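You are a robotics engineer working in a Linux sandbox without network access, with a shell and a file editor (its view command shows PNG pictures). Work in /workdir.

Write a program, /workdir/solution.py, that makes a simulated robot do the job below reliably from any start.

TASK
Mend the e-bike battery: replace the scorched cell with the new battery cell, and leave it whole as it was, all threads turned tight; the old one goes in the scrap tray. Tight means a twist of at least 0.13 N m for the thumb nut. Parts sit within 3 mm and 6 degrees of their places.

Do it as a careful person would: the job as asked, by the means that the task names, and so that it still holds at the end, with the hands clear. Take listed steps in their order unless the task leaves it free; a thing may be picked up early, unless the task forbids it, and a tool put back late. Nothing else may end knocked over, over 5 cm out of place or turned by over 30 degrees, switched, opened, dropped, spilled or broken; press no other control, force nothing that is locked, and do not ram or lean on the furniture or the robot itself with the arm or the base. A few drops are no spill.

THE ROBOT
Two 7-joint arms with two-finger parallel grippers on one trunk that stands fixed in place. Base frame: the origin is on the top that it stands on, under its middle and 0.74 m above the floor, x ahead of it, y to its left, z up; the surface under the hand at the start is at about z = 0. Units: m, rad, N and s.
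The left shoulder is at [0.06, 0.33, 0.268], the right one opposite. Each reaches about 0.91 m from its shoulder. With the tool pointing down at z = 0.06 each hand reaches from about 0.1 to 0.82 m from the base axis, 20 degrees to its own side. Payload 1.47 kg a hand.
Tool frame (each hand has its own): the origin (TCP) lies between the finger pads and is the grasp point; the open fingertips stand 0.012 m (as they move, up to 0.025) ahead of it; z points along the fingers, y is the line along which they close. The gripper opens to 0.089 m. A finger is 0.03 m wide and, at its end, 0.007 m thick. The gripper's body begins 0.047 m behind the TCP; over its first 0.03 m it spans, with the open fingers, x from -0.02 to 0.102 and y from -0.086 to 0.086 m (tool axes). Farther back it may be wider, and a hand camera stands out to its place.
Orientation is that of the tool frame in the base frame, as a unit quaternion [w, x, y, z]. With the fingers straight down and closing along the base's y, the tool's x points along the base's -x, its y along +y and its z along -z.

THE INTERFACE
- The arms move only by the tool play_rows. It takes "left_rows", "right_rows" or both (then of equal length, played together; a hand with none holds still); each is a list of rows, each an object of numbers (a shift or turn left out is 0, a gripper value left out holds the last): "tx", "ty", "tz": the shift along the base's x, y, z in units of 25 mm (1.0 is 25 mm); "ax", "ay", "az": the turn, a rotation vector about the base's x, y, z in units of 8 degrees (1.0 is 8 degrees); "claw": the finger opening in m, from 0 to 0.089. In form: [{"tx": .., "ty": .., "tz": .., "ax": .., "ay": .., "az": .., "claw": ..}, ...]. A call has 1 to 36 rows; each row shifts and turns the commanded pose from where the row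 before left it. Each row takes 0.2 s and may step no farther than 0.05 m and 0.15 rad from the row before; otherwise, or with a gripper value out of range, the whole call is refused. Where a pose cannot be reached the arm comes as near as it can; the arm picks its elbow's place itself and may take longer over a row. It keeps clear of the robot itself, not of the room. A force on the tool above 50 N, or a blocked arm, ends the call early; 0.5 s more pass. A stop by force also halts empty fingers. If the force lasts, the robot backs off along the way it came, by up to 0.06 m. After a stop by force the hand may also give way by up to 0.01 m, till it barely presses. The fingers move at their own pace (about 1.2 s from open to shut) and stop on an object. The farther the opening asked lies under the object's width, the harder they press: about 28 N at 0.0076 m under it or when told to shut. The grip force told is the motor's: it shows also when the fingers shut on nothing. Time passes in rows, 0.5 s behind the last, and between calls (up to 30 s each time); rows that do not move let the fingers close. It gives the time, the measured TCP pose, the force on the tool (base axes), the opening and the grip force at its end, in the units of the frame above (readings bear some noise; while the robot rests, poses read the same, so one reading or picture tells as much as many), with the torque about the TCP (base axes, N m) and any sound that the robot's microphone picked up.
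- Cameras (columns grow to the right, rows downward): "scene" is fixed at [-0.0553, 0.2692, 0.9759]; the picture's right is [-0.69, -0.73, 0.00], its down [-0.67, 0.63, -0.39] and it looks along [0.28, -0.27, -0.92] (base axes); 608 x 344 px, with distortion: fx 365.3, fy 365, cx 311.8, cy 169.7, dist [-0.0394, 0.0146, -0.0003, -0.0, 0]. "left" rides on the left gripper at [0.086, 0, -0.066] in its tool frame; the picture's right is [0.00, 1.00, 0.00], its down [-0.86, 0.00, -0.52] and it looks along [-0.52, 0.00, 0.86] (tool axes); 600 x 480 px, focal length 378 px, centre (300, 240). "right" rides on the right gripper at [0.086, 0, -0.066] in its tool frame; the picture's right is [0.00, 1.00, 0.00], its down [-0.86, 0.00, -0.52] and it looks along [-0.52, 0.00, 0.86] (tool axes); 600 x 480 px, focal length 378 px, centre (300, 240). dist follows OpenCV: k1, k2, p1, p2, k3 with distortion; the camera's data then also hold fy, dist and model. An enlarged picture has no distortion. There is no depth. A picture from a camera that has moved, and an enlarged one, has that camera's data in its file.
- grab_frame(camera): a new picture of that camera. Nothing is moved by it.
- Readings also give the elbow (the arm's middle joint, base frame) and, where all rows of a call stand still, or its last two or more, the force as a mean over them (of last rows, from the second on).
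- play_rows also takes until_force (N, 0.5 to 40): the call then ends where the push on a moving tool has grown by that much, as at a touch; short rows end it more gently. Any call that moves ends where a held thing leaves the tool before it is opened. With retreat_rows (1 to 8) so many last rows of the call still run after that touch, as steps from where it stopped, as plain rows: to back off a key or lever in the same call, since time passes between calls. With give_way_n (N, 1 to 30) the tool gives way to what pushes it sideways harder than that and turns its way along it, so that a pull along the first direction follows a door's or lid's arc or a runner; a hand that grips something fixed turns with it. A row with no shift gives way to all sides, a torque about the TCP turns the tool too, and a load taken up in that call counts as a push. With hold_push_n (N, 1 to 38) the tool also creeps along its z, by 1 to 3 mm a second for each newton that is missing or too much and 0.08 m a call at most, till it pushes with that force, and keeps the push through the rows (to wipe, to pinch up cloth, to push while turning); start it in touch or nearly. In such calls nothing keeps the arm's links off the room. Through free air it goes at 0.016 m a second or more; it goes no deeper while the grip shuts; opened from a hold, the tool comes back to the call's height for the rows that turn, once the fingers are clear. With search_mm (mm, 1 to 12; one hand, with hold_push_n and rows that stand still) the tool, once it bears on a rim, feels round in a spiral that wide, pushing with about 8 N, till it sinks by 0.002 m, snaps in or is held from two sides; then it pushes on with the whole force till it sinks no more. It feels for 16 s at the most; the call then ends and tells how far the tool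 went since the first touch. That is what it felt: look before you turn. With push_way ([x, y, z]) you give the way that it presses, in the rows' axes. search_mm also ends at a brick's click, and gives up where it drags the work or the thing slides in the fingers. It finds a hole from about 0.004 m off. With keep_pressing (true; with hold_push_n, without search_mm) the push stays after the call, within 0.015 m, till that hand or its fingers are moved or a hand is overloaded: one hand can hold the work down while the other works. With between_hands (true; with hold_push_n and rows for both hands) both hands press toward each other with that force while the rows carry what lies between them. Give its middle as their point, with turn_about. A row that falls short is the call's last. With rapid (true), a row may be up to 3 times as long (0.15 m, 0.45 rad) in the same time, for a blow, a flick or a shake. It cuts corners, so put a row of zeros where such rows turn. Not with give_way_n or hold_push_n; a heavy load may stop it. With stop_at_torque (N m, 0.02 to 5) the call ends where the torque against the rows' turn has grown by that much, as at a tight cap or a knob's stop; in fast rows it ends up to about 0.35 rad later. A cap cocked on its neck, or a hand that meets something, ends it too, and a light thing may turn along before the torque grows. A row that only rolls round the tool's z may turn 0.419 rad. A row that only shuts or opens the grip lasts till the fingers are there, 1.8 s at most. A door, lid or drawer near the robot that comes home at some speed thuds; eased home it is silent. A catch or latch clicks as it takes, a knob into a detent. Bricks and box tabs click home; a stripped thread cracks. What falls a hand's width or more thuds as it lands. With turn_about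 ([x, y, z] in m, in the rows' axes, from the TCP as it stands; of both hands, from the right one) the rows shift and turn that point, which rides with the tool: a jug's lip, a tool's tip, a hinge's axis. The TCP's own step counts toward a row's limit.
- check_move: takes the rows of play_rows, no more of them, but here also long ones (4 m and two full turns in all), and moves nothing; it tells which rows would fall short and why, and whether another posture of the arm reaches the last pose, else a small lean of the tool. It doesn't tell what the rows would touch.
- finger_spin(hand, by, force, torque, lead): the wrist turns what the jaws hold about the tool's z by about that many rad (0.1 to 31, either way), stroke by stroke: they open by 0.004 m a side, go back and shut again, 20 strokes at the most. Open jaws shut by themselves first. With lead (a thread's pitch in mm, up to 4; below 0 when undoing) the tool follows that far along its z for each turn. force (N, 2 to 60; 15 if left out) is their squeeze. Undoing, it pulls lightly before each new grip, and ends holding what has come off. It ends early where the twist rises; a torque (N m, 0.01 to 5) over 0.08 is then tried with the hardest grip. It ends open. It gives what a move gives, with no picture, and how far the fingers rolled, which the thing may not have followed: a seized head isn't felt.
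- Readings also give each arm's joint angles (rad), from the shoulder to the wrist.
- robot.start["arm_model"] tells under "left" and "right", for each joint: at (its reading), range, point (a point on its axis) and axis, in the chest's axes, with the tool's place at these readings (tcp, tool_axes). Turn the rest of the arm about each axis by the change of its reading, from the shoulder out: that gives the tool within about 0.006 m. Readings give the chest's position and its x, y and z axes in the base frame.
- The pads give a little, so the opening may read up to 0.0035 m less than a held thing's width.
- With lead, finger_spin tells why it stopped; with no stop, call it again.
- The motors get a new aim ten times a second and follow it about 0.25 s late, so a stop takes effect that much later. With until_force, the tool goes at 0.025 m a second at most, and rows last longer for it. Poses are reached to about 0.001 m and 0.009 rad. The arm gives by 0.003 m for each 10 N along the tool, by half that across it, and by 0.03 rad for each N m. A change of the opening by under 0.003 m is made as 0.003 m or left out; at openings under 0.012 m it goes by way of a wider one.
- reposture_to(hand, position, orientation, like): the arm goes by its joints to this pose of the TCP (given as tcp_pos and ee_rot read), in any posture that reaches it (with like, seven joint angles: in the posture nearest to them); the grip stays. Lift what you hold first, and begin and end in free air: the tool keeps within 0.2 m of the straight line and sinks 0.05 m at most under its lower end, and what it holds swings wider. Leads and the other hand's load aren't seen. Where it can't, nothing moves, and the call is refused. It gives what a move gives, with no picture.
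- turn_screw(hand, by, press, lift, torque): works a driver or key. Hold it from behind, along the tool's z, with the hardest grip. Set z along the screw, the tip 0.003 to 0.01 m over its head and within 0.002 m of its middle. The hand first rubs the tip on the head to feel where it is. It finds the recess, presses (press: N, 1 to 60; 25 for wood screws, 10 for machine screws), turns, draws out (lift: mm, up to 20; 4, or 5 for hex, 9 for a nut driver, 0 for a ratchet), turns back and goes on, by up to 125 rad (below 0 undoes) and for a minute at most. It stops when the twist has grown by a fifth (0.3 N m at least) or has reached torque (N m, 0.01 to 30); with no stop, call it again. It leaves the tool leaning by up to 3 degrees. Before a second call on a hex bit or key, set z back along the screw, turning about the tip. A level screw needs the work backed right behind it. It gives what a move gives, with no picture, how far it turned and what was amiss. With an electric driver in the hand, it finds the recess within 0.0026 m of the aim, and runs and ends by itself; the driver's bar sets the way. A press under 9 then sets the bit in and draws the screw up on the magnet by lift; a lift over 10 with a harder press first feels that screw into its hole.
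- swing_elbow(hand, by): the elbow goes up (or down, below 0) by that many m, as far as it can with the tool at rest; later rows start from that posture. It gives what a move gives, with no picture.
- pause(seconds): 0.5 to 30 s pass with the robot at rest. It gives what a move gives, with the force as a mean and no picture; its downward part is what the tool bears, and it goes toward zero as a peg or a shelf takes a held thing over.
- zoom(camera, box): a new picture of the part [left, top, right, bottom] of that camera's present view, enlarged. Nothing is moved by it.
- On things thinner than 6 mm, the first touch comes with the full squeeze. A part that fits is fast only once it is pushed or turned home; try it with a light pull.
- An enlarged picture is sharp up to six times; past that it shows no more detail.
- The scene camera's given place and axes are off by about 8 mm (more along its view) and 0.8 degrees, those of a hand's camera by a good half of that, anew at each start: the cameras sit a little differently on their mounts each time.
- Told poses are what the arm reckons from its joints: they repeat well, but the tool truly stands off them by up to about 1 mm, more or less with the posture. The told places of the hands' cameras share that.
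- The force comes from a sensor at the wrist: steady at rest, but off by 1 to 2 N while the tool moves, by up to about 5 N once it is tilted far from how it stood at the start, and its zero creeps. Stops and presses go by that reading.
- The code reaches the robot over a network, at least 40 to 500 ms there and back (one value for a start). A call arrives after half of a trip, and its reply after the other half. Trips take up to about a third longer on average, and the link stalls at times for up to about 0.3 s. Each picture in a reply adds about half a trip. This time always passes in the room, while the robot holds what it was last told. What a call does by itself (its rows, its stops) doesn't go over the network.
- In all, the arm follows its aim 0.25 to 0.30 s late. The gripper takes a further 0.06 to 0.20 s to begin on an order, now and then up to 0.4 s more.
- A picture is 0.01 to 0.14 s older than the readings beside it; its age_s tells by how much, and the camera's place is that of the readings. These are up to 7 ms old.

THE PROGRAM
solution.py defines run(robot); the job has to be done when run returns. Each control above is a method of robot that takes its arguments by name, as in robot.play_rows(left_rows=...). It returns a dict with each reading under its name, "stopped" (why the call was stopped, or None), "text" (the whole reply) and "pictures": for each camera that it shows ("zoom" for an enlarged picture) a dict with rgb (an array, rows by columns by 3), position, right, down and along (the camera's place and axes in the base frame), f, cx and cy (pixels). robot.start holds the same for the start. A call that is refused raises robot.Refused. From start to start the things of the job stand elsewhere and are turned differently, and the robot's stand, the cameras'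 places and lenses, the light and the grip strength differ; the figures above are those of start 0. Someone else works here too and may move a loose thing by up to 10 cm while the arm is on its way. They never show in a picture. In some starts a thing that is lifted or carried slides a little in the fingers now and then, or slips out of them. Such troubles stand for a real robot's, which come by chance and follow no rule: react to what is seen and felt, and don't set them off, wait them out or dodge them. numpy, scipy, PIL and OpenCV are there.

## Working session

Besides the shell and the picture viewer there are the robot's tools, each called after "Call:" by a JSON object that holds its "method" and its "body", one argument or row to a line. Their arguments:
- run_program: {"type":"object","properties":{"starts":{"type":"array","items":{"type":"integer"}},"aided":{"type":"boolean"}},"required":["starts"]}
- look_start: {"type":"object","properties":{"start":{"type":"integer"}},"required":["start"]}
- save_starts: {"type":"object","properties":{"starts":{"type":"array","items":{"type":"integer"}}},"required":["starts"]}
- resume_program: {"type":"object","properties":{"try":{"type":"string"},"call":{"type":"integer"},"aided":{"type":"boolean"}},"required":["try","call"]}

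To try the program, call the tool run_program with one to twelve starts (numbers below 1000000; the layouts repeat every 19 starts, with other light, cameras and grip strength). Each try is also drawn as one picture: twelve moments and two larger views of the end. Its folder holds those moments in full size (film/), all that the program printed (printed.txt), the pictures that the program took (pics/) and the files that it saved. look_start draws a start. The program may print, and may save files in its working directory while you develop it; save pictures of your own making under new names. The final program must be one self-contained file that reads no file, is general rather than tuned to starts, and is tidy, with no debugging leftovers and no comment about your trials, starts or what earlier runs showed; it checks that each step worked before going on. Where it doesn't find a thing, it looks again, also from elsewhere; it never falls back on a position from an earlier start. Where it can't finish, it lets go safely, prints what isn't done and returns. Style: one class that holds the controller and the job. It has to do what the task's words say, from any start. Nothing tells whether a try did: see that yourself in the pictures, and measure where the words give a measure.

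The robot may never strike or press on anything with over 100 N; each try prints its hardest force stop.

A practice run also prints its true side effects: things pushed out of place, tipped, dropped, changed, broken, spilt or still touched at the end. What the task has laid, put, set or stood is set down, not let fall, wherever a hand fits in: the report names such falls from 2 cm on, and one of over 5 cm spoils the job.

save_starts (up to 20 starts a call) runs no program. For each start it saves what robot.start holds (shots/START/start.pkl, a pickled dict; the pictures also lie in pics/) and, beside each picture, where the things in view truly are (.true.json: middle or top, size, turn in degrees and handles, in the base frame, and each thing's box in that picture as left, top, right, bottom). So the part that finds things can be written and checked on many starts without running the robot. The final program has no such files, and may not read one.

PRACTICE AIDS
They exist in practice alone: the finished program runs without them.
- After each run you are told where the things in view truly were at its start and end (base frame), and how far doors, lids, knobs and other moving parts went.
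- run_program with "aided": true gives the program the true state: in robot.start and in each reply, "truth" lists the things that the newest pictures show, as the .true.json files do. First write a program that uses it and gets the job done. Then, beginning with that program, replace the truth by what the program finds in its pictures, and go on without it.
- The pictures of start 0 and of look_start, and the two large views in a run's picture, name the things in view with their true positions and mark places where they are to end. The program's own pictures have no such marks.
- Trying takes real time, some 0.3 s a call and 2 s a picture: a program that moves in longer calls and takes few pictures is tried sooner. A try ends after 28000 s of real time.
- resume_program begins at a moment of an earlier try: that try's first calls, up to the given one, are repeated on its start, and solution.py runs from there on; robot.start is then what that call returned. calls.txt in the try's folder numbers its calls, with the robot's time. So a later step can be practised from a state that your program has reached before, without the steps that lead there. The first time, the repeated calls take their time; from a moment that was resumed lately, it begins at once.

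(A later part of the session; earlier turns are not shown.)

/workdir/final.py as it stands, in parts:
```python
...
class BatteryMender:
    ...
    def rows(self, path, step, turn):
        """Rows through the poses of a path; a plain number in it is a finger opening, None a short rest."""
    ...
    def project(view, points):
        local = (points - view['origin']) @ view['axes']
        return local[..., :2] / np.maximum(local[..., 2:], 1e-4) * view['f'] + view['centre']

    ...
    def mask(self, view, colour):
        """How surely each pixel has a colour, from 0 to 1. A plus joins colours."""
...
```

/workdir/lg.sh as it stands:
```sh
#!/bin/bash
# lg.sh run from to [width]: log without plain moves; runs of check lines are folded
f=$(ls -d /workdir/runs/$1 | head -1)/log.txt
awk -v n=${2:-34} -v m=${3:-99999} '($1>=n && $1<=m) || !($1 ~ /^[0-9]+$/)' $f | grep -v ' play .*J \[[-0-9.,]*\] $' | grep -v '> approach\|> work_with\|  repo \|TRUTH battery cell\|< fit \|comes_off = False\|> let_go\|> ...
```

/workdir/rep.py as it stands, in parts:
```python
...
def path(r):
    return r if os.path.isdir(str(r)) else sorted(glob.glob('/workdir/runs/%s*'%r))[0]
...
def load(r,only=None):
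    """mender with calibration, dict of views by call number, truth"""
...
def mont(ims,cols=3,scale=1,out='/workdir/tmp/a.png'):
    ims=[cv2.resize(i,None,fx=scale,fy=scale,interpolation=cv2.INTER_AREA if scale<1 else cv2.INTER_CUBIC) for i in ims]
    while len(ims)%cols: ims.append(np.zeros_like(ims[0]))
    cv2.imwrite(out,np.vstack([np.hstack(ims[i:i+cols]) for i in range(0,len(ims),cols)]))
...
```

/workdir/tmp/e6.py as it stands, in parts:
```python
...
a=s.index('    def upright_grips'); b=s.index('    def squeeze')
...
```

```bash
cd /workdir && cat tmp/c1.py; ./lg.sh 039_start199 190 850 230 | head -40; awk '$1>190 && $1<850' runs/039_start199/log.txt | grep check: | sed 's/.*check: //; s/row [0-9, ]*/row /g; s/[0-9.]* m/X m/g' | cut -c1-150 | sort | uniq -c | sort -rn | head
```

```text
"""c1.py run from to: poses at which checks failed"""
import sys; sys.path.insert(0,'/workdir')
from rep import *
import re
it=records(sys.argv[1]); S=next(it); m=BatteryMender(Fake(S)); a,b=int(sys.argv[2]),int(sys.argv[3])
for n,(name,arg,rep) in enumerate(it,1):
    if n>b: break
    if isinstance(rep,dict) and 'left_tcp_pos' in rep: m.reading=rep
    if name!='check_move' or n<a: continue
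    h='left' if 'left_rows' in arg else 'right'; m.hand=h; m.aim=None; m.follow()
    p,R=m.aim[:3].copy(),m.aim_axes; P=[]
    for r in arg[h+'_rows']:
        if 'tx' in r:
            p=p+.025*np.array([r['tx'],r['ty'],r['tz']]); R=Rotation.from_rotvec(np.radians(8*np.array([r['ax'],r['ay'],r['az']]))).as_matrix()@R
        m.aim=m.as_pose(p,R); P.append(m.aim)
    t=rep['text']; k=re.search(r'\(row (\d+): (.*?); short by ([\d.]+) m and ([\d.]+) rad; (\w+ \w+)',t)
    f=lambda q:'%.3f %.3f %.3f y%4.0f t%3.0f'%tuple(q)
    low=min(P,key=lambda q:q[2])
    if k: q=P[int(k[1])-1]; print(n,h[0],'goal',f(low),'| bad',f(q),'wr',backed(q,WRIST)[:2].round(2),k[2].replace('the arm would meet ','')[-10:],k[3],k[4],k[5][:2])
    else: print(n,h[0],'goal',f(low),t[:40])
 190 413.8 < spot tray [<view 187>, <view 190>] [0.1425 -0.1096 0.013 -58.0715 0.] 0.8 0.4 = None (1.2s)
 192 418.4 < approach = [[0.42 -0.15 0.36 -153.4349 45.]] 
 193 418.4 < spot tray [<view 190>, <view 193>] [0.1425 -0.1096 0.013 -58.0715 0.] 0.8 0.4 = None (1.1s)
 195 423.0 < approach = [[0.42 -0.2 0.36 -160.1448 0.]] 
 196 423.0 < spot tray [<view 193>, <view 196>] [0.1425 -0.1096 0.013 -58.0715 0.] 0.8 0.4 = [0.1317 -0.0882 0.013 -56.7657 0.] (1.4s)
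 197 423.0 < spot old cell [<view 197>] [0.1425 -0.1091 0.0393 -110.2038 0.] 0.14 = [0.1294 -0.104 0.035 -180. 0.] 
 197 423.0 > fit_new_cell
 197 423.0 > fetch new cell 0
 197 423.0 > pick new cell ~ 0.042
 199 426.8 check: right row 18: the arm would meet the robot's body; short by 0.005 m and 0.0 rad; another posture of the arm reaches the last pose)
   ...87 checks
 288 431.7 < pick = False (5.1s)
 288 431.7 > pick new cell ~ 0.031
 290 450.7 check: right row 18: the arm would meet the robot's body; short by 0.005 m and 0.0 rad; another posture of the arm reaches the last pose)
   ...86 checks
 375 450.7 < pick = False (4.8s)
 377 473.9 > pick new cell ~ 0.042
 379 475.6 check: left row 14: the arm would meet the robot's body; short by 0.024 m and 0.0 rad; another posture of the arm reaches the last pose)
   ...112 checks
 592 608.6 < pick = False (6.9s)
 592 608.6 > pick new cell ~ 0.031
 594 610.5 check: left row 14: the arm would meet the robot's body; short by 0.025 m and 0.0 rad; another posture of the arm reaches the last pose)
   ...126 checks
 847 774.2 < pick = False (7.8s)
 847 774.2 < fetch RAISED there is no way to the new cell
 847 774.2 < fit_new_cell RAISED there is no way to the new cell
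 847 774.2 > recover
 849 777.1 > make_room
    238 left hand would fall short: row (row : the arm wouldX meet the robot's body; short by X m and 0.0 rad; another posture of the arm reaches the last pos
    173 right hand would fall short: row (row : the arm wouldX meet the robot's body; short by X m and 0.0 rad; another posture of the arm reaches the last po
```

```bash
cd /workdir && ./lg.sh 039_start199 150 190 200 | head -40; python tmp/c1.py 039_start199 199 290 | awk 'NR%4==1' | cut -c1-130; cat tmp/v1.py; python tmp/v1.py 039_start200:344,347 
```

```text
 151 359.6 < spot bar [<view 151>] [0.1304 0.1098 0.0044 -60.0014 0.] 0.14 = [0.1301 0.1107 0.0043 -60.1412 0.] (0.8s)
 151 359.6 > inspect_row
 153 364.1 < approach = [[0.2246 0.1302 0.19 -0.0185 0.]] 
 154 364.1 < inspect_row = [<view 154>, ~] 
 154 364.1 > scrap_old_cell
 157 371.1 < approach = [[0.1439 -0.1092 0.2 -110.8153 0.]] 
 158 371.1 < spot tray [<view 158>] [0.1439 -0.1092 0.013 -57.3022 0.] 0.14 = [0.1425 -0.1096 0.013 -58.0715 0.] 
 158 371.1 > fetch old cell 0
 158 371.1 > pick old cell ~ 0.042
 161 376.4 < approach = [[0.2746 0.1422 0.158 -90.0185 0.], [0.2746 0.1422 0.118 -90.0185 0.], [0.2746 0.1422 0.078 -90.0185 0.], [0.2746 0.1422 0.1 -90.0185 0.], [0.2746 0.1422 0.11 -90.0185 0.]] 
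 166 382.4 > measure_load
 169 385.2 > put ~ [tray]
 171 390.1 < approach = [[0.1425 -0.1096 0.131 -110.5132 0.], [0.1425 -0.1096 0.074 -110.5132 0.], [0.1425 -0.1096 0.154 -110.5132 0.], [0.1425 -0.1096 0.074 -110.5132 0.]] 
 172 394.1 play 19 {'until_force': 3.0} aim [0.1425 -0.1096 0.056 -110.5132 0.] at [0.1425, -0.1091, 0.0743] w 0.0208 g 27.8 F [-0.5, -0.8, 1.2] J [0.8,-0.6,0.6,3.0,0.5,0.7,-0.3] !! stopped in row 17:
 172 394.1 < touch_down [0.1425 -0.1096 0.074 -110.5132 0.] = 0.0002999 
 177 400.5 < approach = [[0.1425 -0.1096 0.2 -110.5132 0.]] 
 178 400.5 TRUTH scorched cell [0.143, -0.109, 0.039] -110.0 0
 178 400.5 < spot tray [<view 178>] [0.1425 -0.1096 0.013 -58.0715 0.] 0.14 = None 
 180 404.2 < approach = [[0.27 -0.12 0.36 -135. 0.]] 
 181 404.2 TRUTH contact rail [0.131, 0.11, 0.005] -60.0 0
 181 404.2 < spot tray [<view 181>] [0.1425 -0.1096 0.013 -58.0715 0.] 0.3 0.4 = None 
 183 407.2 < approach = [[0.22 0.02 0.36 -114.5672 0.]] 
 184 407.2 < spot tray [<view 181>, <view 184>] [0.1425 -0.1096 0.013 -58.0715 0.] 0.3 0.4 = None 
 186 410.8 < approach = [[0.17 0.08 0.36 -105.0184 45.]] 
 187 410.8 < spot tray [<view 184>, <view 187>] [0.1425 -0.1096 0.013 -58.0715 0.] 0.3 0.4 = None 
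 189 413.8 < approach = [[0.32 0.08 0.36 -122.3807 50.]] 
 190 413.8 < spot tray [<view 187>, <view 190>] [0.1425 -0.1096 0.013 -58.0715 0.] 0.8 0.4 = None (1.2s)
199 r goal 0.155 0.306 0.070 y-158 t-15 | bad 0.164 0.310 0.108 y-158 t-15 wr [0.23 0.34] bot's body 0.005 0.0 an
203 r goal 0.154 0.303 0.070 y-218 t-15 | bad 0.154 0.303 0.070 y-218 t-15 wr [0.21 0.26] bot's body 0.04 0.0 an
210 r goal 0.154 0.303 0.069 y-233 t-15 | bad 0.160 0.295 0.108 y-233 t-15 wr [0.2  0.24] bot's body 0.005 0.0 an
214 r goal 0.155 0.301 0.068 y-233 t-30 | bad 0.155 0.301 0.068 y-233 t-30 wr [0.24 0.19] bot's body 0.039 0.0 an
218 r goal 0.153 0.297 0.066 y -83 t 45 | bad 0.156 0.269 0.094 y -83 t 45 wr [0.18 0.08] bot's body 0.006 0.0 an
222 r goal 0.157 0.299 0.066 y -53 t 45 | bad 0.157 0.299 0.066 y -53 t 45 wr [0.27 0.15] bot's body 0.029 0.0 an
226 r goal 0.155 0.297 0.066 y-248 t-45 | bad 0.155 0.297 0.066 y-248 t-45 wr [0.23 0.12] bot's body 0.039 0.0 an
230 r goal 0.158 0.310 0.069 y-143 t-15 | bad 0.167 0.316 0.108 y-143 t-15 wr [0.22 0.36] bot's body 0.006 0.0 an
234 r goal 0.160 0.306 0.069 y-173 t-15 | bad 0.160 0.306 0.069 y-173 t-15 wr [0.23 0.31] bot's body 0.034 0.0 an
238 r goal 0.157 0.299 0.069 y-233 t-15 | bad 0.163 0.291 0.108 y-233 t-15 wr [0.21 0.23] bot's body 0.004 0.0 an
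242 r goal 0.158 0.297 0.068 y-233 t-30 | bad 0.158 0.297 0.068 y-233 t-30 wr [0.24 0.19] bot's body 0.03 0.0 an
246 r goal 0.153 0.292 0.066 y -83 t 45 | bad 0.153 0.292 0.066 y -83 t 45 wr [0.18 0.1 ] bot's body 0.042 0.0 an
250 r goal 0.160 0.295 0.066 y -53 t 45 | bad 0.160 0.295 0.066 y -53 t 45 wr [0.27 0.14] bot's body 0.021 0.0 an
254 r goal 0.157 0.293 0.066 y-248 t-45 | bad 0.157 0.293 0.066 y-248 t-45 wr [0.23 0.12] bot's body 0.033 0.0 an
258 r goal 0.163 0.310 0.069 y-158 t-15 | bad 0.163 0.310 0.069 y-158 t-15 wr [0.23 0.34] bot's body 0.041 0.0 an
262 r goal 0.161 0.298 0.069 y-218 t-15 | bad 0.161 0.298 0.069 y-218 t-15 wr [0.22 0.25] bot's body 0.009 0.0 an
266 r goal 0.154 0.290 0.068 y -83 t 30 | bad 0.156 0.271 0.103 y -83 t 30 wr [0.17 0.14] bot's body 0.005 0.0 an
270 r goal 0.167 0.307 0.068 y-173 t-30 | bad 0.167 0.307 0.068 y-173 t-30 wr [0.3  0.32] bot's body 0.012 0.0 an
274 r goal 0.157 0.291 0.068 y-248 t-30 | bad 0.157 0.291 0.068 y-248 t-30 wr [0.21 0.17] bot's body 0.036 0.0 an
278 r goal 0.154 0.288 0.066 y -83 t 45 | bad 0.154 0.288 0.066 y -83 t 45 wr [0.18 0.1 ] bot's body 0.039 0.0 an
282 r goal 0.162 0.291 0.066 y -53 t 45 | bad 0.162 0.291 0.066 y -53 t 45 wr [0.28 0.14] bot's body 0.016 0.0 an
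286 r goal 0.158 0.289 0.066 y-248 t-45 | bad 0.158 0.289 0.066 y-248 t-45 wr [0.23 0.11] bot's body 0.026 0.0 an
import sys; sys.path.insert(0,'/workdir')
from rep import *
ims=[]
for a in sys.argv[1:]:
    r,ns=a.split(':'); ns=list(map(int,ns.split(',')))
    m,V=load(r,set(ns))
    ims+=[draw(m,V[n]) for n in ns if n in V]
mont(ims,3,0.8)
```

View /workdir/tmp/a.png

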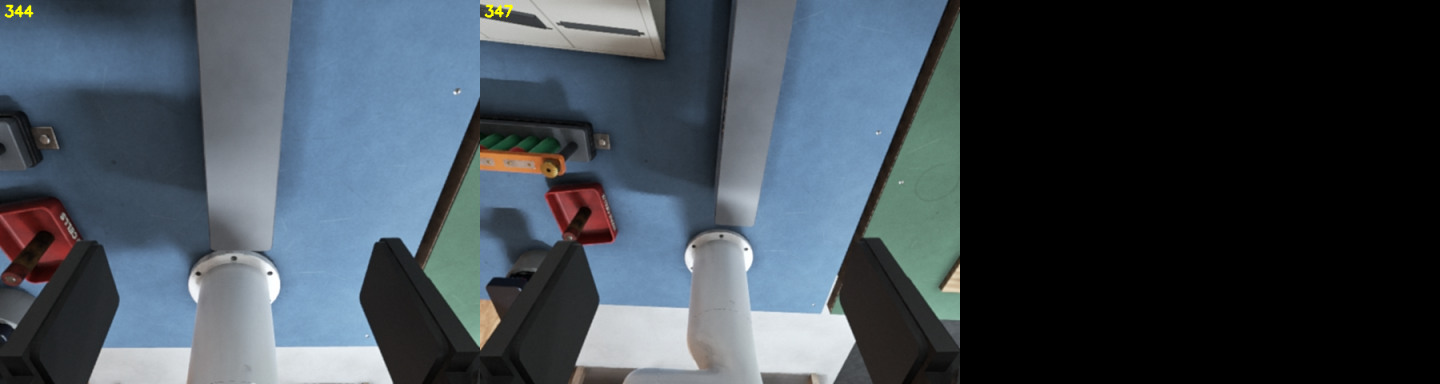

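```bash
cd /workdir && python tmp/c1.py 039_start199 199 290 | grep 't-15\|t-30' | cut -c1-110 | awk '{print}' | head -50;  python tmp/v1.py 039_start199:158,178,181
```

```text
199 r goal 0.155 0.306 0.070 y-158 t-15 | bad 0.164 0.310 0.108 y-158 t-15 wr [0.23 0.34] bot's body 0.005 0.0
200 r goal 0.155 0.306 0.070 y-158 t-15 | bad 0.164 0.310 0.108 y-158 t-15 wr [0.23 0.34] bot's body 0.005 0.0
201 r goal 0.155 0.305 0.070 y-173 t-15 | bad 0.165 0.307 0.108 y-173 t-15 wr [0.24 0.31] bot's body 0.004 0.0
202 r goal 0.155 0.305 0.070 y-173 t-15 | bad 0.155 0.305 0.070 y-173 t-15 wr [0.22 0.31] bot's body 0.042 0.0
203 r goal 0.154 0.303 0.070 y-218 t-15 | bad 0.154 0.303 0.070 y-218 t-15 wr [0.21 0.26] bot's body 0.04 0.0 
207 r goal 0.154 0.303 0.069 y-218 t-15 | bad 0.154 0.303 0.069 y-218 t-15 wr [0.21 0.26] bot's body 0.04 0.0 
208 r goal 0.154 0.303 0.069 y-218 t-15 | bad 0.154 0.303 0.069 y-218 t-15 wr [0.21 0.26] bot's body 0.041 0.0
209 r goal 0.154 0.303 0.069 y-233 t-15 | bad 0.160 0.295 0.108 y-233 t-15 wr [0.2  0.24] bot's body 0.004 0.0
210 r goal 0.154 0.303 0.069 y-233 t-15 | bad 0.160 0.295 0.108 y-233 t-15 wr [0.2  0.24] bot's body 0.005 0.0
211 r goal 0.158 0.306 0.068 y-173 t-30 | bad 0.158 0.306 0.068 y-173 t-30 wr [0.29 0.32] bot's body 0.031 0.0
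212 r goal 0.158 0.306 0.068 y-173 t-30 | bad 0.158 0.306 0.068 y-173 t-30 wr [0.29 0.32] bot's body 0.03 0.0 
213 r goal 0.155 0.301 0.068 y-233 t-30 | bad 0.155 0.301 0.068 y-233 t-30 wr [0.24 0.19] bot's body 0.04 0.0 
214 r goal 0.155 0.301 0.068 y-233 t-30 | bad 0.155 0.301 0.068 y-233 t-30 wr [0.24 0.19] bot's body 0.039 0.0
215 r goal 0.154 0.300 0.068 y-248 t-30 | bad 0.161 0.281 0.103 y-248 t-30 wr [0.21 0.16] bot's body 0.005 0.0
216 r goal 0.154 0.300 0.068 y-248 t-30 | bad 0.162 0.281 0.103 y-248 t-30 wr [0.21 0.16] bot's body 0.004 0.0
229 r goal 0.158 0.310 0.069 y-143 t-15 | bad 0.167 0.316 0.108 y-143 t-15 wr [0.22 0.36] bot's body 0.005 0.0
230 r goal 0.158 0.310 0.069 y-143 t-15 | bad 0.167 0.316 0.108 y-143 t-15 wr [0.22 0.36] bot's body 0.006 0.0
231 r goal 0.159 0.308 0.069 y-158 t-15 | bad 0.169 0.312 0.108 y-158 t-15 wr [0.23 0.34] bot's body 0.004 0.0
232 r goal 0.159 0.308 0.069 y-158 t-15 | bad 0.159 0.308 0.069 y-158 t-15 wr [0.22 0.33] bot's body 0.042 0.0
233 r goal 0.160 0.306 0.069 y-173 t-15 | bad 0.160 0.306 0.069 y-173 t-15 wr [0.23 0.31] bot's body 0.035 0.0
234 r goal 0.160 0.306 0.069 y-173 t-15 | bad 0.160 0.306 0.069 y-173 t-15 wr [0.23 0.31] bot's body 0.034 0.0
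235 r goal 0.158 0.300 0.069 y-218 t-15 | bad 0.158 0.300 0.069 y-218 t-15 wr [0.21 0.26] bot's body 0.025 0.0
236 r goal 0.158 0.300 0.069 y-218 t-15 | bad 0.158 0.300 0.069 y-218 t-15 wr [0.21 0.26] bot's body 0.022 0.0
237 r goal 0.157 0.299 0.069 y-233 t-15 | bad 0.157 0.299 0.069 y-233 t-15 wr [0.2  0.24] bot's body 0.04 0.0 
238 r goal 0.157 0.299 0.069 y-233 t-15 | bad 0.163 0.291 0.108 y-233 t-15 wr [0.21 0.23] bot's body 0.004 0.0
239 r goal 0.163 0.307 0.068 y-173 t-30 | bad 0.163 0.307 0.068 y-173 t-30 wr [0.3  0.32] bot's body 0.019 0.0
240 r goal 0.163 0.307 0.068 y-173 t-30 | bad 0.163 0.307 0.068 y-173 t-30 wr [0.3  0.32] bot's body 0.02 0.0 
241 r goal 0.158 0.297 0.068 y-233 t-30 | bad 0.158 0.297 0.068 y-233 t-30 wr [0.24 0.19] bot's body 0.03 0.0 
242 r goal 0.158 0.297 0.068 y-233 t-30 | bad 0.158 0.297 0.068 y-233 t-30 wr [0.24 0.19] bot's body 0.03 0.0 
243 r goal 0.156 0.295 0.068 y-248 t-30 | bad 0.156 0.295 0.068 y-248 t-30 wr [0.21 0.17] bot's body 0.04 0.0 
244 r goal 0.156 0.295 0.068 y-248 t-30 | bad 0.156 0.295 0.068 y-248 t-30 wr [0.21 0.17] bot's body 0.041 0.0
257 r goal 0.163 0.310 0.069 y-158 t-15 | bad 0.163 0.310 0.069 y-158 t-15 wr [0.23 0.34] bot's body 0.04 0.0 
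258 r goal 0.163 0.310 0.069 y-158 t-15 | bad 0.163 0.310 0.069 y-158 t-15 wr [0.23 0.34] bot's body 0.041 0.0
259 r goal 0.164 0.307 0.069 y-173 t-15 | bad 0.164 0.307 0.069 y-173 t-15 wr [0.23 0.32] bot's body 0.017 0.0
260 r goal 0.164 0.307 0.069 y-173 t-15 | bad 0.164 0.307 0.069 y-173 t-15 wr [0.23 0.32] bot's body 0.017 0.0
261 r goal 0.161 0.298 0.069 y-218 t-15 | bad 0.161 0.298 0.069 y-218 t-15 wr [0.22 0.25] bot's body 0.009 0.0
262 r goal 0.161 0.298 0.069 y-218 t-15 | bad 0.161 0.298 0.069 y-218 t-15 wr [0.22 0.25] bot's body 0.009 0.0
263 r goal 0.159 0.296 0.069 y-233 t-15 | bad 0.159 0.296 0.069 y-233 t-15 wr [0.2  0.24] bot's body 0.032 0.0
264 r goal 0.159 0.296 0.069 y-233 t-15 | bad 0.159 0.296 0.069 y-233 t-15 wr [0.2  0.24] bot's body 0.035 0.0
269 r goal 0.167 0.307 0.068 y-173 t-30 | bad 0.167 0.307 0.068 y-173 t-30 wr [0.3  0.32] bot's body 0.011 0.0
270 r goal 0.167 0.307 0.068 y-173 t-30 | bad 0.167 0.307 0.068 y-173 t-30 wr [0.3  0.32] bot's body 0.012 0.0
271 r goal 0.161 0.293 0.068 y-233 t-30 | bad 0.161 0.293 0.068 y-233 t-30 wr [0.24 0.18] bot's body 0.021 0.0
272 r goal 0.161 0.293 0.068 y-233 t-30 | bad 0.161 0.293 0.068 y-233 t-30 wr [0.24 0.18] bot's body 0.021 0.0
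273 r goal 0.157 0.291 0.068 y-248 t-30 | bad 0.157 0.291 0.068 y-248 t-30 wr [0.21 0.17] bot's body 0.037 0.0
274 r goal 0.157 0.291 0.068 y-248 t-30 | bad 0.157 0.291 0.068 y-248 t-30 wr [0.21 0.17] bot's body 0.036 0.0
275 r goal 0.154 0.290 0.068 y-263 t-30 | bad 0.156 0.271 0.103 y-263 t-30 wr [0.17 0.14] bot's body 0.004 0.0
276 r goal 0.154 0.290 0.068 y-263 t-30 | bad 0.156 0.271 0.103 y-263 t-30 wr [0.17 0.14] bot's body 0.004 0.0
290 r goal 0.155 0.307 0.069 y-158 t-15 | bad 0.164 0.310 0.108 y-158 t-15 wr [0.23 0.34] bot's body 0.005 0.0
```

View /workdir/tmp/a.png

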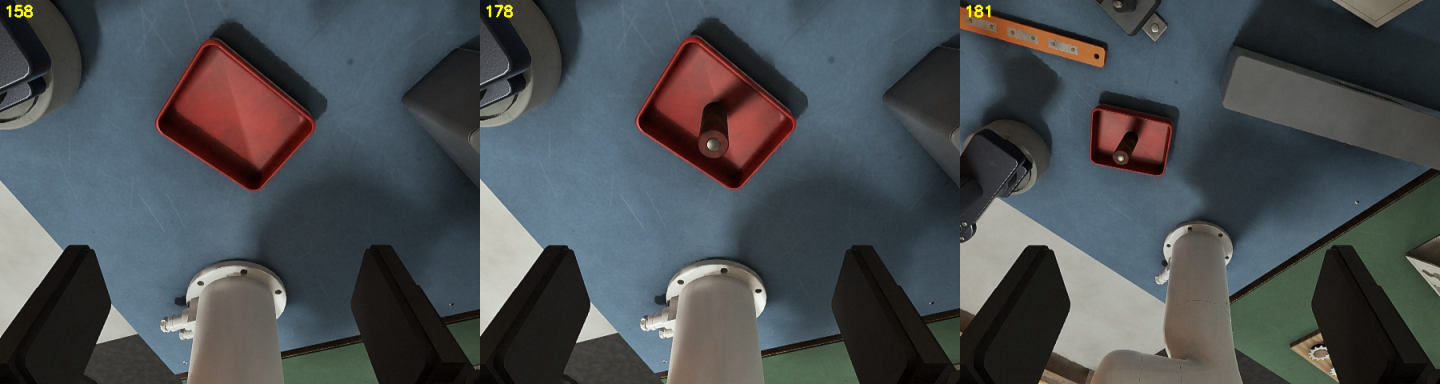

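```bash
cd /workdir && ./lg.sh 039_start202 285 420 190 | grep -v 'approach =\|> make_room\|> pick\|> fetch' | head -70
```

```text
 285 380.6 > measure_load
 288 383.2 > put ~ [tray]
 290 386.7 play 22 aim [0.1486 -0.184 0.1307 -121.2548 -13.0185] at [0.1789, -0.0563, 0.1408] w 0.0 g 21.1 F [-0.4, -0.1, 0.1] J [0.9,-0.3,0.3,2.6,0.1,1.1,-0.1] !! heard: thud | stopped in r
 290 386.7 < approach RAISED the old cell slipped out of the fingers
 290 386.7 < put RAISED the old cell slipped out of the fingers
 290 386.7 < scrap_old_cell RAISED the old cell slipped out of the fingers
 290 386.7 > recover
 295 390.1 TRUTH thumb nut [0.131, 0.019, 0.007] -27.0 0
 295 390.1 TRUTH thumb nut [0.3, -0.121, 0.007] -15.0 0
 295 390.1 TRUTH scorched cell [0.178, -0.087, 0.011] 173.0 90
 295 390.1 < spot old cell [<view 295>] [0.178 -0.0589 0.1061 -109.5118 -0.0841] 0.3 = None 
 298 393.4 < spot old cell [<view 298>] [0.178 -0.0589 0.1061 -109.5118 -0.0841] 0.3 0.4 = [0.1792 -0.0762 0.0105 -277.063 -90.] 
 298 393.4 > scrap_old_cell
 302 399.9 < spot tray [<view 302>] [0.1472 -0.1864 0.013 -54.3353 0.] 0.14 = [0.147 -0.1864 0.013 -54.3575 0.] 
 303 402.0 < pick = False 
 312 413.2 < spot old cell [<view 312>] [0.1792 -0.0762 0.0105 -277.063 -90.] 0.14 = None 
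 315 419.5 TRUTH thumb nut [0.131, 0.019, 0.007] -27.0 0
 315 419.5 TRUTH thumb nut [0.3, -0.121, 0.007] -15.0 0
 315 419.5 < spot old cell [<view 315>] [0.1792 -0.0762 0.0105 -277.063 -90.] 0.3 0.4 = [0.1795 -0.0757 0.0105 -278.4648 -90.] 
 318 425.8 < spot old cell [<view 318>] [0.1795 -0.0757 0.0105 -278.4648 -90.] 0.14 = [0.1769 -0.0887 0.0105 -276.5699 -90.] 
 321 428.0 < spot old cell [<view 321>] [0.1769 -0.0887 0.0105 -276.5699 -90.] 0.14 = [0.1768 -0.0887 0.0105 -276.5195 -90.] 
 329 436.5 > put_aside
 329 436.5 > put ~
 329 436.5 < put = False 
 329 436.5 > put ~
 332 443.4 play 14 {'until_force': 3.0} aim [0.34 -0.25 0.012 -209.9028 0.] at [0.34, -0.2492, 0.03] w 0.0208 g 27.7 F [-0.2, -0.1, 0.7] J [0.7,-0.1,-0.4,2.9,-0.2,0.4,0.9] !! stopped in row 
 332 443.4 < touch_down [0.34 -0.25 0.03 -209.9028 0.] = 2.731e-06 
 335 445.6 TRUTH scorched cell [0.338, -0.25, 0.011] -120.0 90
 335 445.6 < spot old cell [<view 335>] [0.34 -0.2492 0.0105 -210.1582 -90.] 0.14 = None 
 338 448.8 TRUTH thumb nut [0.131, 0.019, 0.007] -27.0 0
 338 448.8 TRUTH thumb nut [0.3, -0.121, 0.007] -15.0 0
 338 448.8 < spot old cell [<view 338>] [0.34 -0.2492 0.0105 -210.1582 -90.] 0.3 0.4 = [0.3448 -0.2536 0.035 -180. 0.] 
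 342 452.8 TRUTH thumb nut [0.131, 0.019, 0.007] -27.0 0
 342 452.8 TRUTH thumb nut [0.3, -0.121, 0.007] -15.0 0
 342 452.8 < spot old cell [<view 342>] [0.3448 -0.2536 0.035 -180. 0.] 0.14 = None 
 345 455.9 TRUTH thumb nut [0.131, 0.019, 0.007] -27.0 0
 345 455.9 TRUTH thumb nut [0.3, -0.121, 0.007] -15.0 0
 345 455.9 < spot old cell [<view 345>] [0.3448 -0.2536 0.035 -180. 0.] 0.3 0.4 = [0.3446 -0.2536 0.035 -180. 0.] 
 348 458.9 TRUTH thumb nut [0.131, 0.019, 0.007] -27.0 0
 348 458.9 TRUTH thumb nut [0.3, -0.121, 0.007] -15.0 0
 348 458.9 < spot old cell [<view 348>] [0.3446 -0.2536 0.035 -180. 0.] 0.14 = None 
 351 462.1 TRUTH thumb nut [0.131, 0.019, 0.007] -27.0 0
 351 462.1 TRUTH thumb nut [0.3, -0.121, 0.007] -15.0 0
 351 462.1 < spot old cell [<view 351>] [0.3446 -0.2536 0.035 -180. 0.] 0.3 0.4 = [0.3359 -0.2495 0.035 -180. 0.] 
 354 465.1 TRUTH thumb nut [0.131, 0.019, 0.007] -27.0 0
 354 465.1 TRUTH thumb nut [0.3, -0.121, 0.007] -15.0 0
 354 465.1 < spot old cell [<view 354>] [0.3359 -0.2495 0.035 -180. 0.] 0.14 = [0.3393 -0.2507 0.0105 -210.019 -90.] 
 354 465.1 < pick RAISED the old cell does not lie as it did
 354 465.1 < fetch RAISED the old cell does not lie as it did
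 354 465.1 < scrap_old_cell RAISED the old cell does not lie as it did
 354 465.1 > recover
 358 468.5 > scrap_old_cell
 362 473.3 < spot tray [<view 362>] [0.147 -0.1864 0.013 -54.3575 0.] 0.14 = [0.147 -0.1867 0.013 -54.3962 0.] 
 373 486.4 < spot old cell [<view 373>] [0.3393 -0.2507 0.0105 -210.019 -90.] 0.14 = None 
 376 493.0 TRUTH thumb nut [0.131, 0.019, 0.007] -27.0 0
 376 493.0 TRUTH thumb nut [0.3, -0.121, 0.007] -15.0 0
 376 493.0 < spot old cell [<view 376>] [0.3393 -0.2507 0.0105 -210.019 -90.] 0.3 0.4 = [0.3462 -0.2545 0.035 -180. 0.] 
 376 493.0 < pick RAISED the old cell does not lie as it did
 376 493.0 < fetch RAISED the old cell does not lie as it did
 376 493.0 < scrap_old_cell RAISED the old cell does not lie as it did
 376 493.0 > recover
 380 496.1 > scrap_old_cell
 384 500.8 < spot tray [<view 384>] [0.147 -0.1867 0.013 -54.3962 0.] 0.14 = [0.1471 -0.1862 0.013 -54.3973 0.] 
 388 506.2 TRUTH thumb nut [0.131, 0.019, 0.007] -27.0 0
 388 506.2 TRUTH thumb nut [0.3, -0.121, 0.007] -15.0 0
 388 506.2 < spot old cell [<view 388>] [0.3462 -0.2545 0.035 -180. 0.] 0.14 = None 
 391 509.4 TRUTH thumb nut [0.131, 0.019, 0.007] -27.0 0
 391 509.4 TRUTH thumb nut [0.3, -0.121, 0.007] -15.0 0
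 391 509.4 < spot old cell [<view 391>] [0.3462 -0.2545 0.035 -180. 0.] 0.3 0.4 = [0.3471 -0.255 0.035 -180. 0.] 
 394 512.4 TRUTH thumb nut [0.131, 0.019, 0.007] -27.0 0
```

```bash
cd /workdir && cat tmp/v4.py; cat rep.py | head -60
```

```text
"""v4.py run:call:name ...: crops round the true place of things"""
import sys; sys.path.insert(0,'/workdir')
from rep import *
ims=[]
for a in sys.argv[1:]:
    r,n,x,y,z=a.split(':'); n=int(n); m,V=load(r,{n}); v=V[n]
    u=m.project(v,np.array([float(x),float(y),float(z)])); d=np.linalg.norm(v['origin']-[float(x),float(y),float(z)])
    h=int(0.03*v['f']/d); im=cv2.getRectSubPix(v['rgb'][...,::-1].copy(),(2*h,2*h),tuple(map(float,u)))
    ims.append(cv2.resize(im,(300,300),interpolation=cv2.INTER_CUBIC))
mont(ims,4)
"""offline access to recorded runs"""
import sys,pickle,glob,os; sys.path.insert(0,'/workdir')
import numpy as np, cv2
from devsol import *
def path(r):
    return r if os.path.isdir(str(r)) else sorted(glob.glob('/workdir/runs/%s*'%r))[0]
def records(r):
    with open(path(r)+'/rec.pkl','rb') as f:
        while True:
            try: yield pickle.load(f)
            except (EOFError,pickle.UnpicklingError): return
class Fake:
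    Refused=ValueError
    def __init__(s,start): s.start=start
def load(r,only=None):
    """mender with calibration, dict of views by call number, truth"""
    it=records(r); S=next(it); m=BatteryMender(Fake(S)); m.carve=lambda v:None
    V={}; shots=[m.snapshot(h,S['pictures'][h]) for h in LENS_PLACE]; n0={'left':0,'right':0}
    for n,(name,a,rep) in enumerate(it,1):
        if isinstance(rep,str): continue
        if 'left_tcp_pos' in rep: m.reading=rep
        if name=='grab_frame':
            h=a['camera']; survey=n0[h]<len(LOOKOUTS[h]); n0[h]+=1
            if survey or only is None or n in only:
                v=m.snapshot(h,rep['pictures'][h]); v['n']=n; v['truth']={t['name']:t for t in rep.get('truth',[])}; V[n]=v
                if survey: shots.append(v)
    for h in LENS_PLACE: m.calibrate([s for s in shots if s['hand']==h])
    for v in list(V.values())+shots[:2]: m.develop(v)
    m.shots=shots
    return m,V
def draw(m,v,items=(),colour=None,gain=1):
    im=v['rgb'][...,::-1].copy() if colour is None else cv2.cvtColor((m.mask(v,colour)*255).astype(np.uint8),cv2.COLOR_GRAY2BGR)
    for name,at in items:
        for corners,sign in m.outlines(name):
            cv2.polylines(im,[(cv2.convexHull(m.project(v,placed(corners,at)).astype(np.float32))*16).clip(-1e6,1e6).astype(np.int32)],True,(0,0,255),1,cv2.LINE_AA,4)
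    cv2.putText(im,str(v.get('n','')),(5,20),0,0.6,(0,255,255),2)
    return im
def mont(ims,cols=3,scale=1,out='/workdir/tmp/a.png'):
    ims=[cv2.resize(i,None,fx=scale,fy=scale,interpolation=cv2.INTER_AREA if scale<1 else cv2.INTER_CUBIC) for i in ims]
    while len(ims)%cols: ims.append(np.zeros_like(ims[0]))
    cv2.imwrite(out,np.vstack([np.hstack(ims[i:i+cols]) for i in range(0,len(ims),cols)]))
class Stop(BaseException): pass
class Replay:
    """answers calls from a recording; check_move is answered by a stub when the order differs"""
    Refused=ValueError
    def __init__(s,r,upto=10**9):
        s.it=records(r); s.start=next(s.it); s.n=0; s.upto=upto; s.pending=None
    def __getattr__(s,name):
        def f(**a):
            while True:
                rec=s.pending or next(s.it,None); s.pending=None
                if rec is None or s.n>=s.upto: raise Stop()
                if name=='check_move' and rec[0]!=name: s.pending=rec; return {'text':'every row is in reach'}
                s.n+=1
                if rec[0]=='check_move' and name!='check_move': continue
                if rec[0]!=name: print('diverged at',s.n,rec[0],name); raise Stop()
                if isinstance(rec[2],str): raise ValueError(rec[2])
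                return rec[2]
        return f
def replay(r,upto=10**9):
```

```bash
cd /workdir && cat > tmp/v5.py <<'EOF'
"""v5.py colours half run:call:x:y:z ...: crops and masks"""
import sys; sys.path.insert(0,'/workdir')
from rep import *
cols=sys.argv[1].split(','); half=float(sys.argv[2]); rows=[[] for _ in range(len(cols)+1)]
A=[a.split(':') for a in sys.argv[3:]]; L={r:load(r,{int(a[1]) for a in A if a[0]==r}) for r in {a[0] for a in A}}
for r,n,x,y,z in A:
    n=int(n); m,V=L[r]; v=V[n]; P=np.array([float(x),float(y),float(z)])
    u=m.project(v,P); d=np.linalg.norm(v['origin']-P); h=int(half*v['f']/d)
    for row,im in zip(rows,[v['rgb'][...,::-1].copy()]+[cv2.cvtColor((m.mask(v,c)*255).astype(np.uint8),cv2.COLOR_GRAY2BGR) for c in cols]):
        row.append(cv2.resize(cv2.getRectSubPix(im,(2*h,2*h),tuple(map(float,u))),(200,200),interpolation=cv2.INTER_CUBIC))
    cv2.putText(rows[0][-1],str(n),(5,20),0,.6,(0,255,255),2)
mont(sum(rows,[]),len(A))
EOF
R=039_start202; python tmp/v5.py brown,red,table 0.055 $R:295:.178:-.087:.01 $R:312:.178:-.087:.01 $R:318:.178:-.087:.01 $R:335:.338:-.25:.01 $R:338:.338:-.25:.01 $R:348:.338:-.25:.01 $R:373:.338:-.25:.01
```

```text
(no output)
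```

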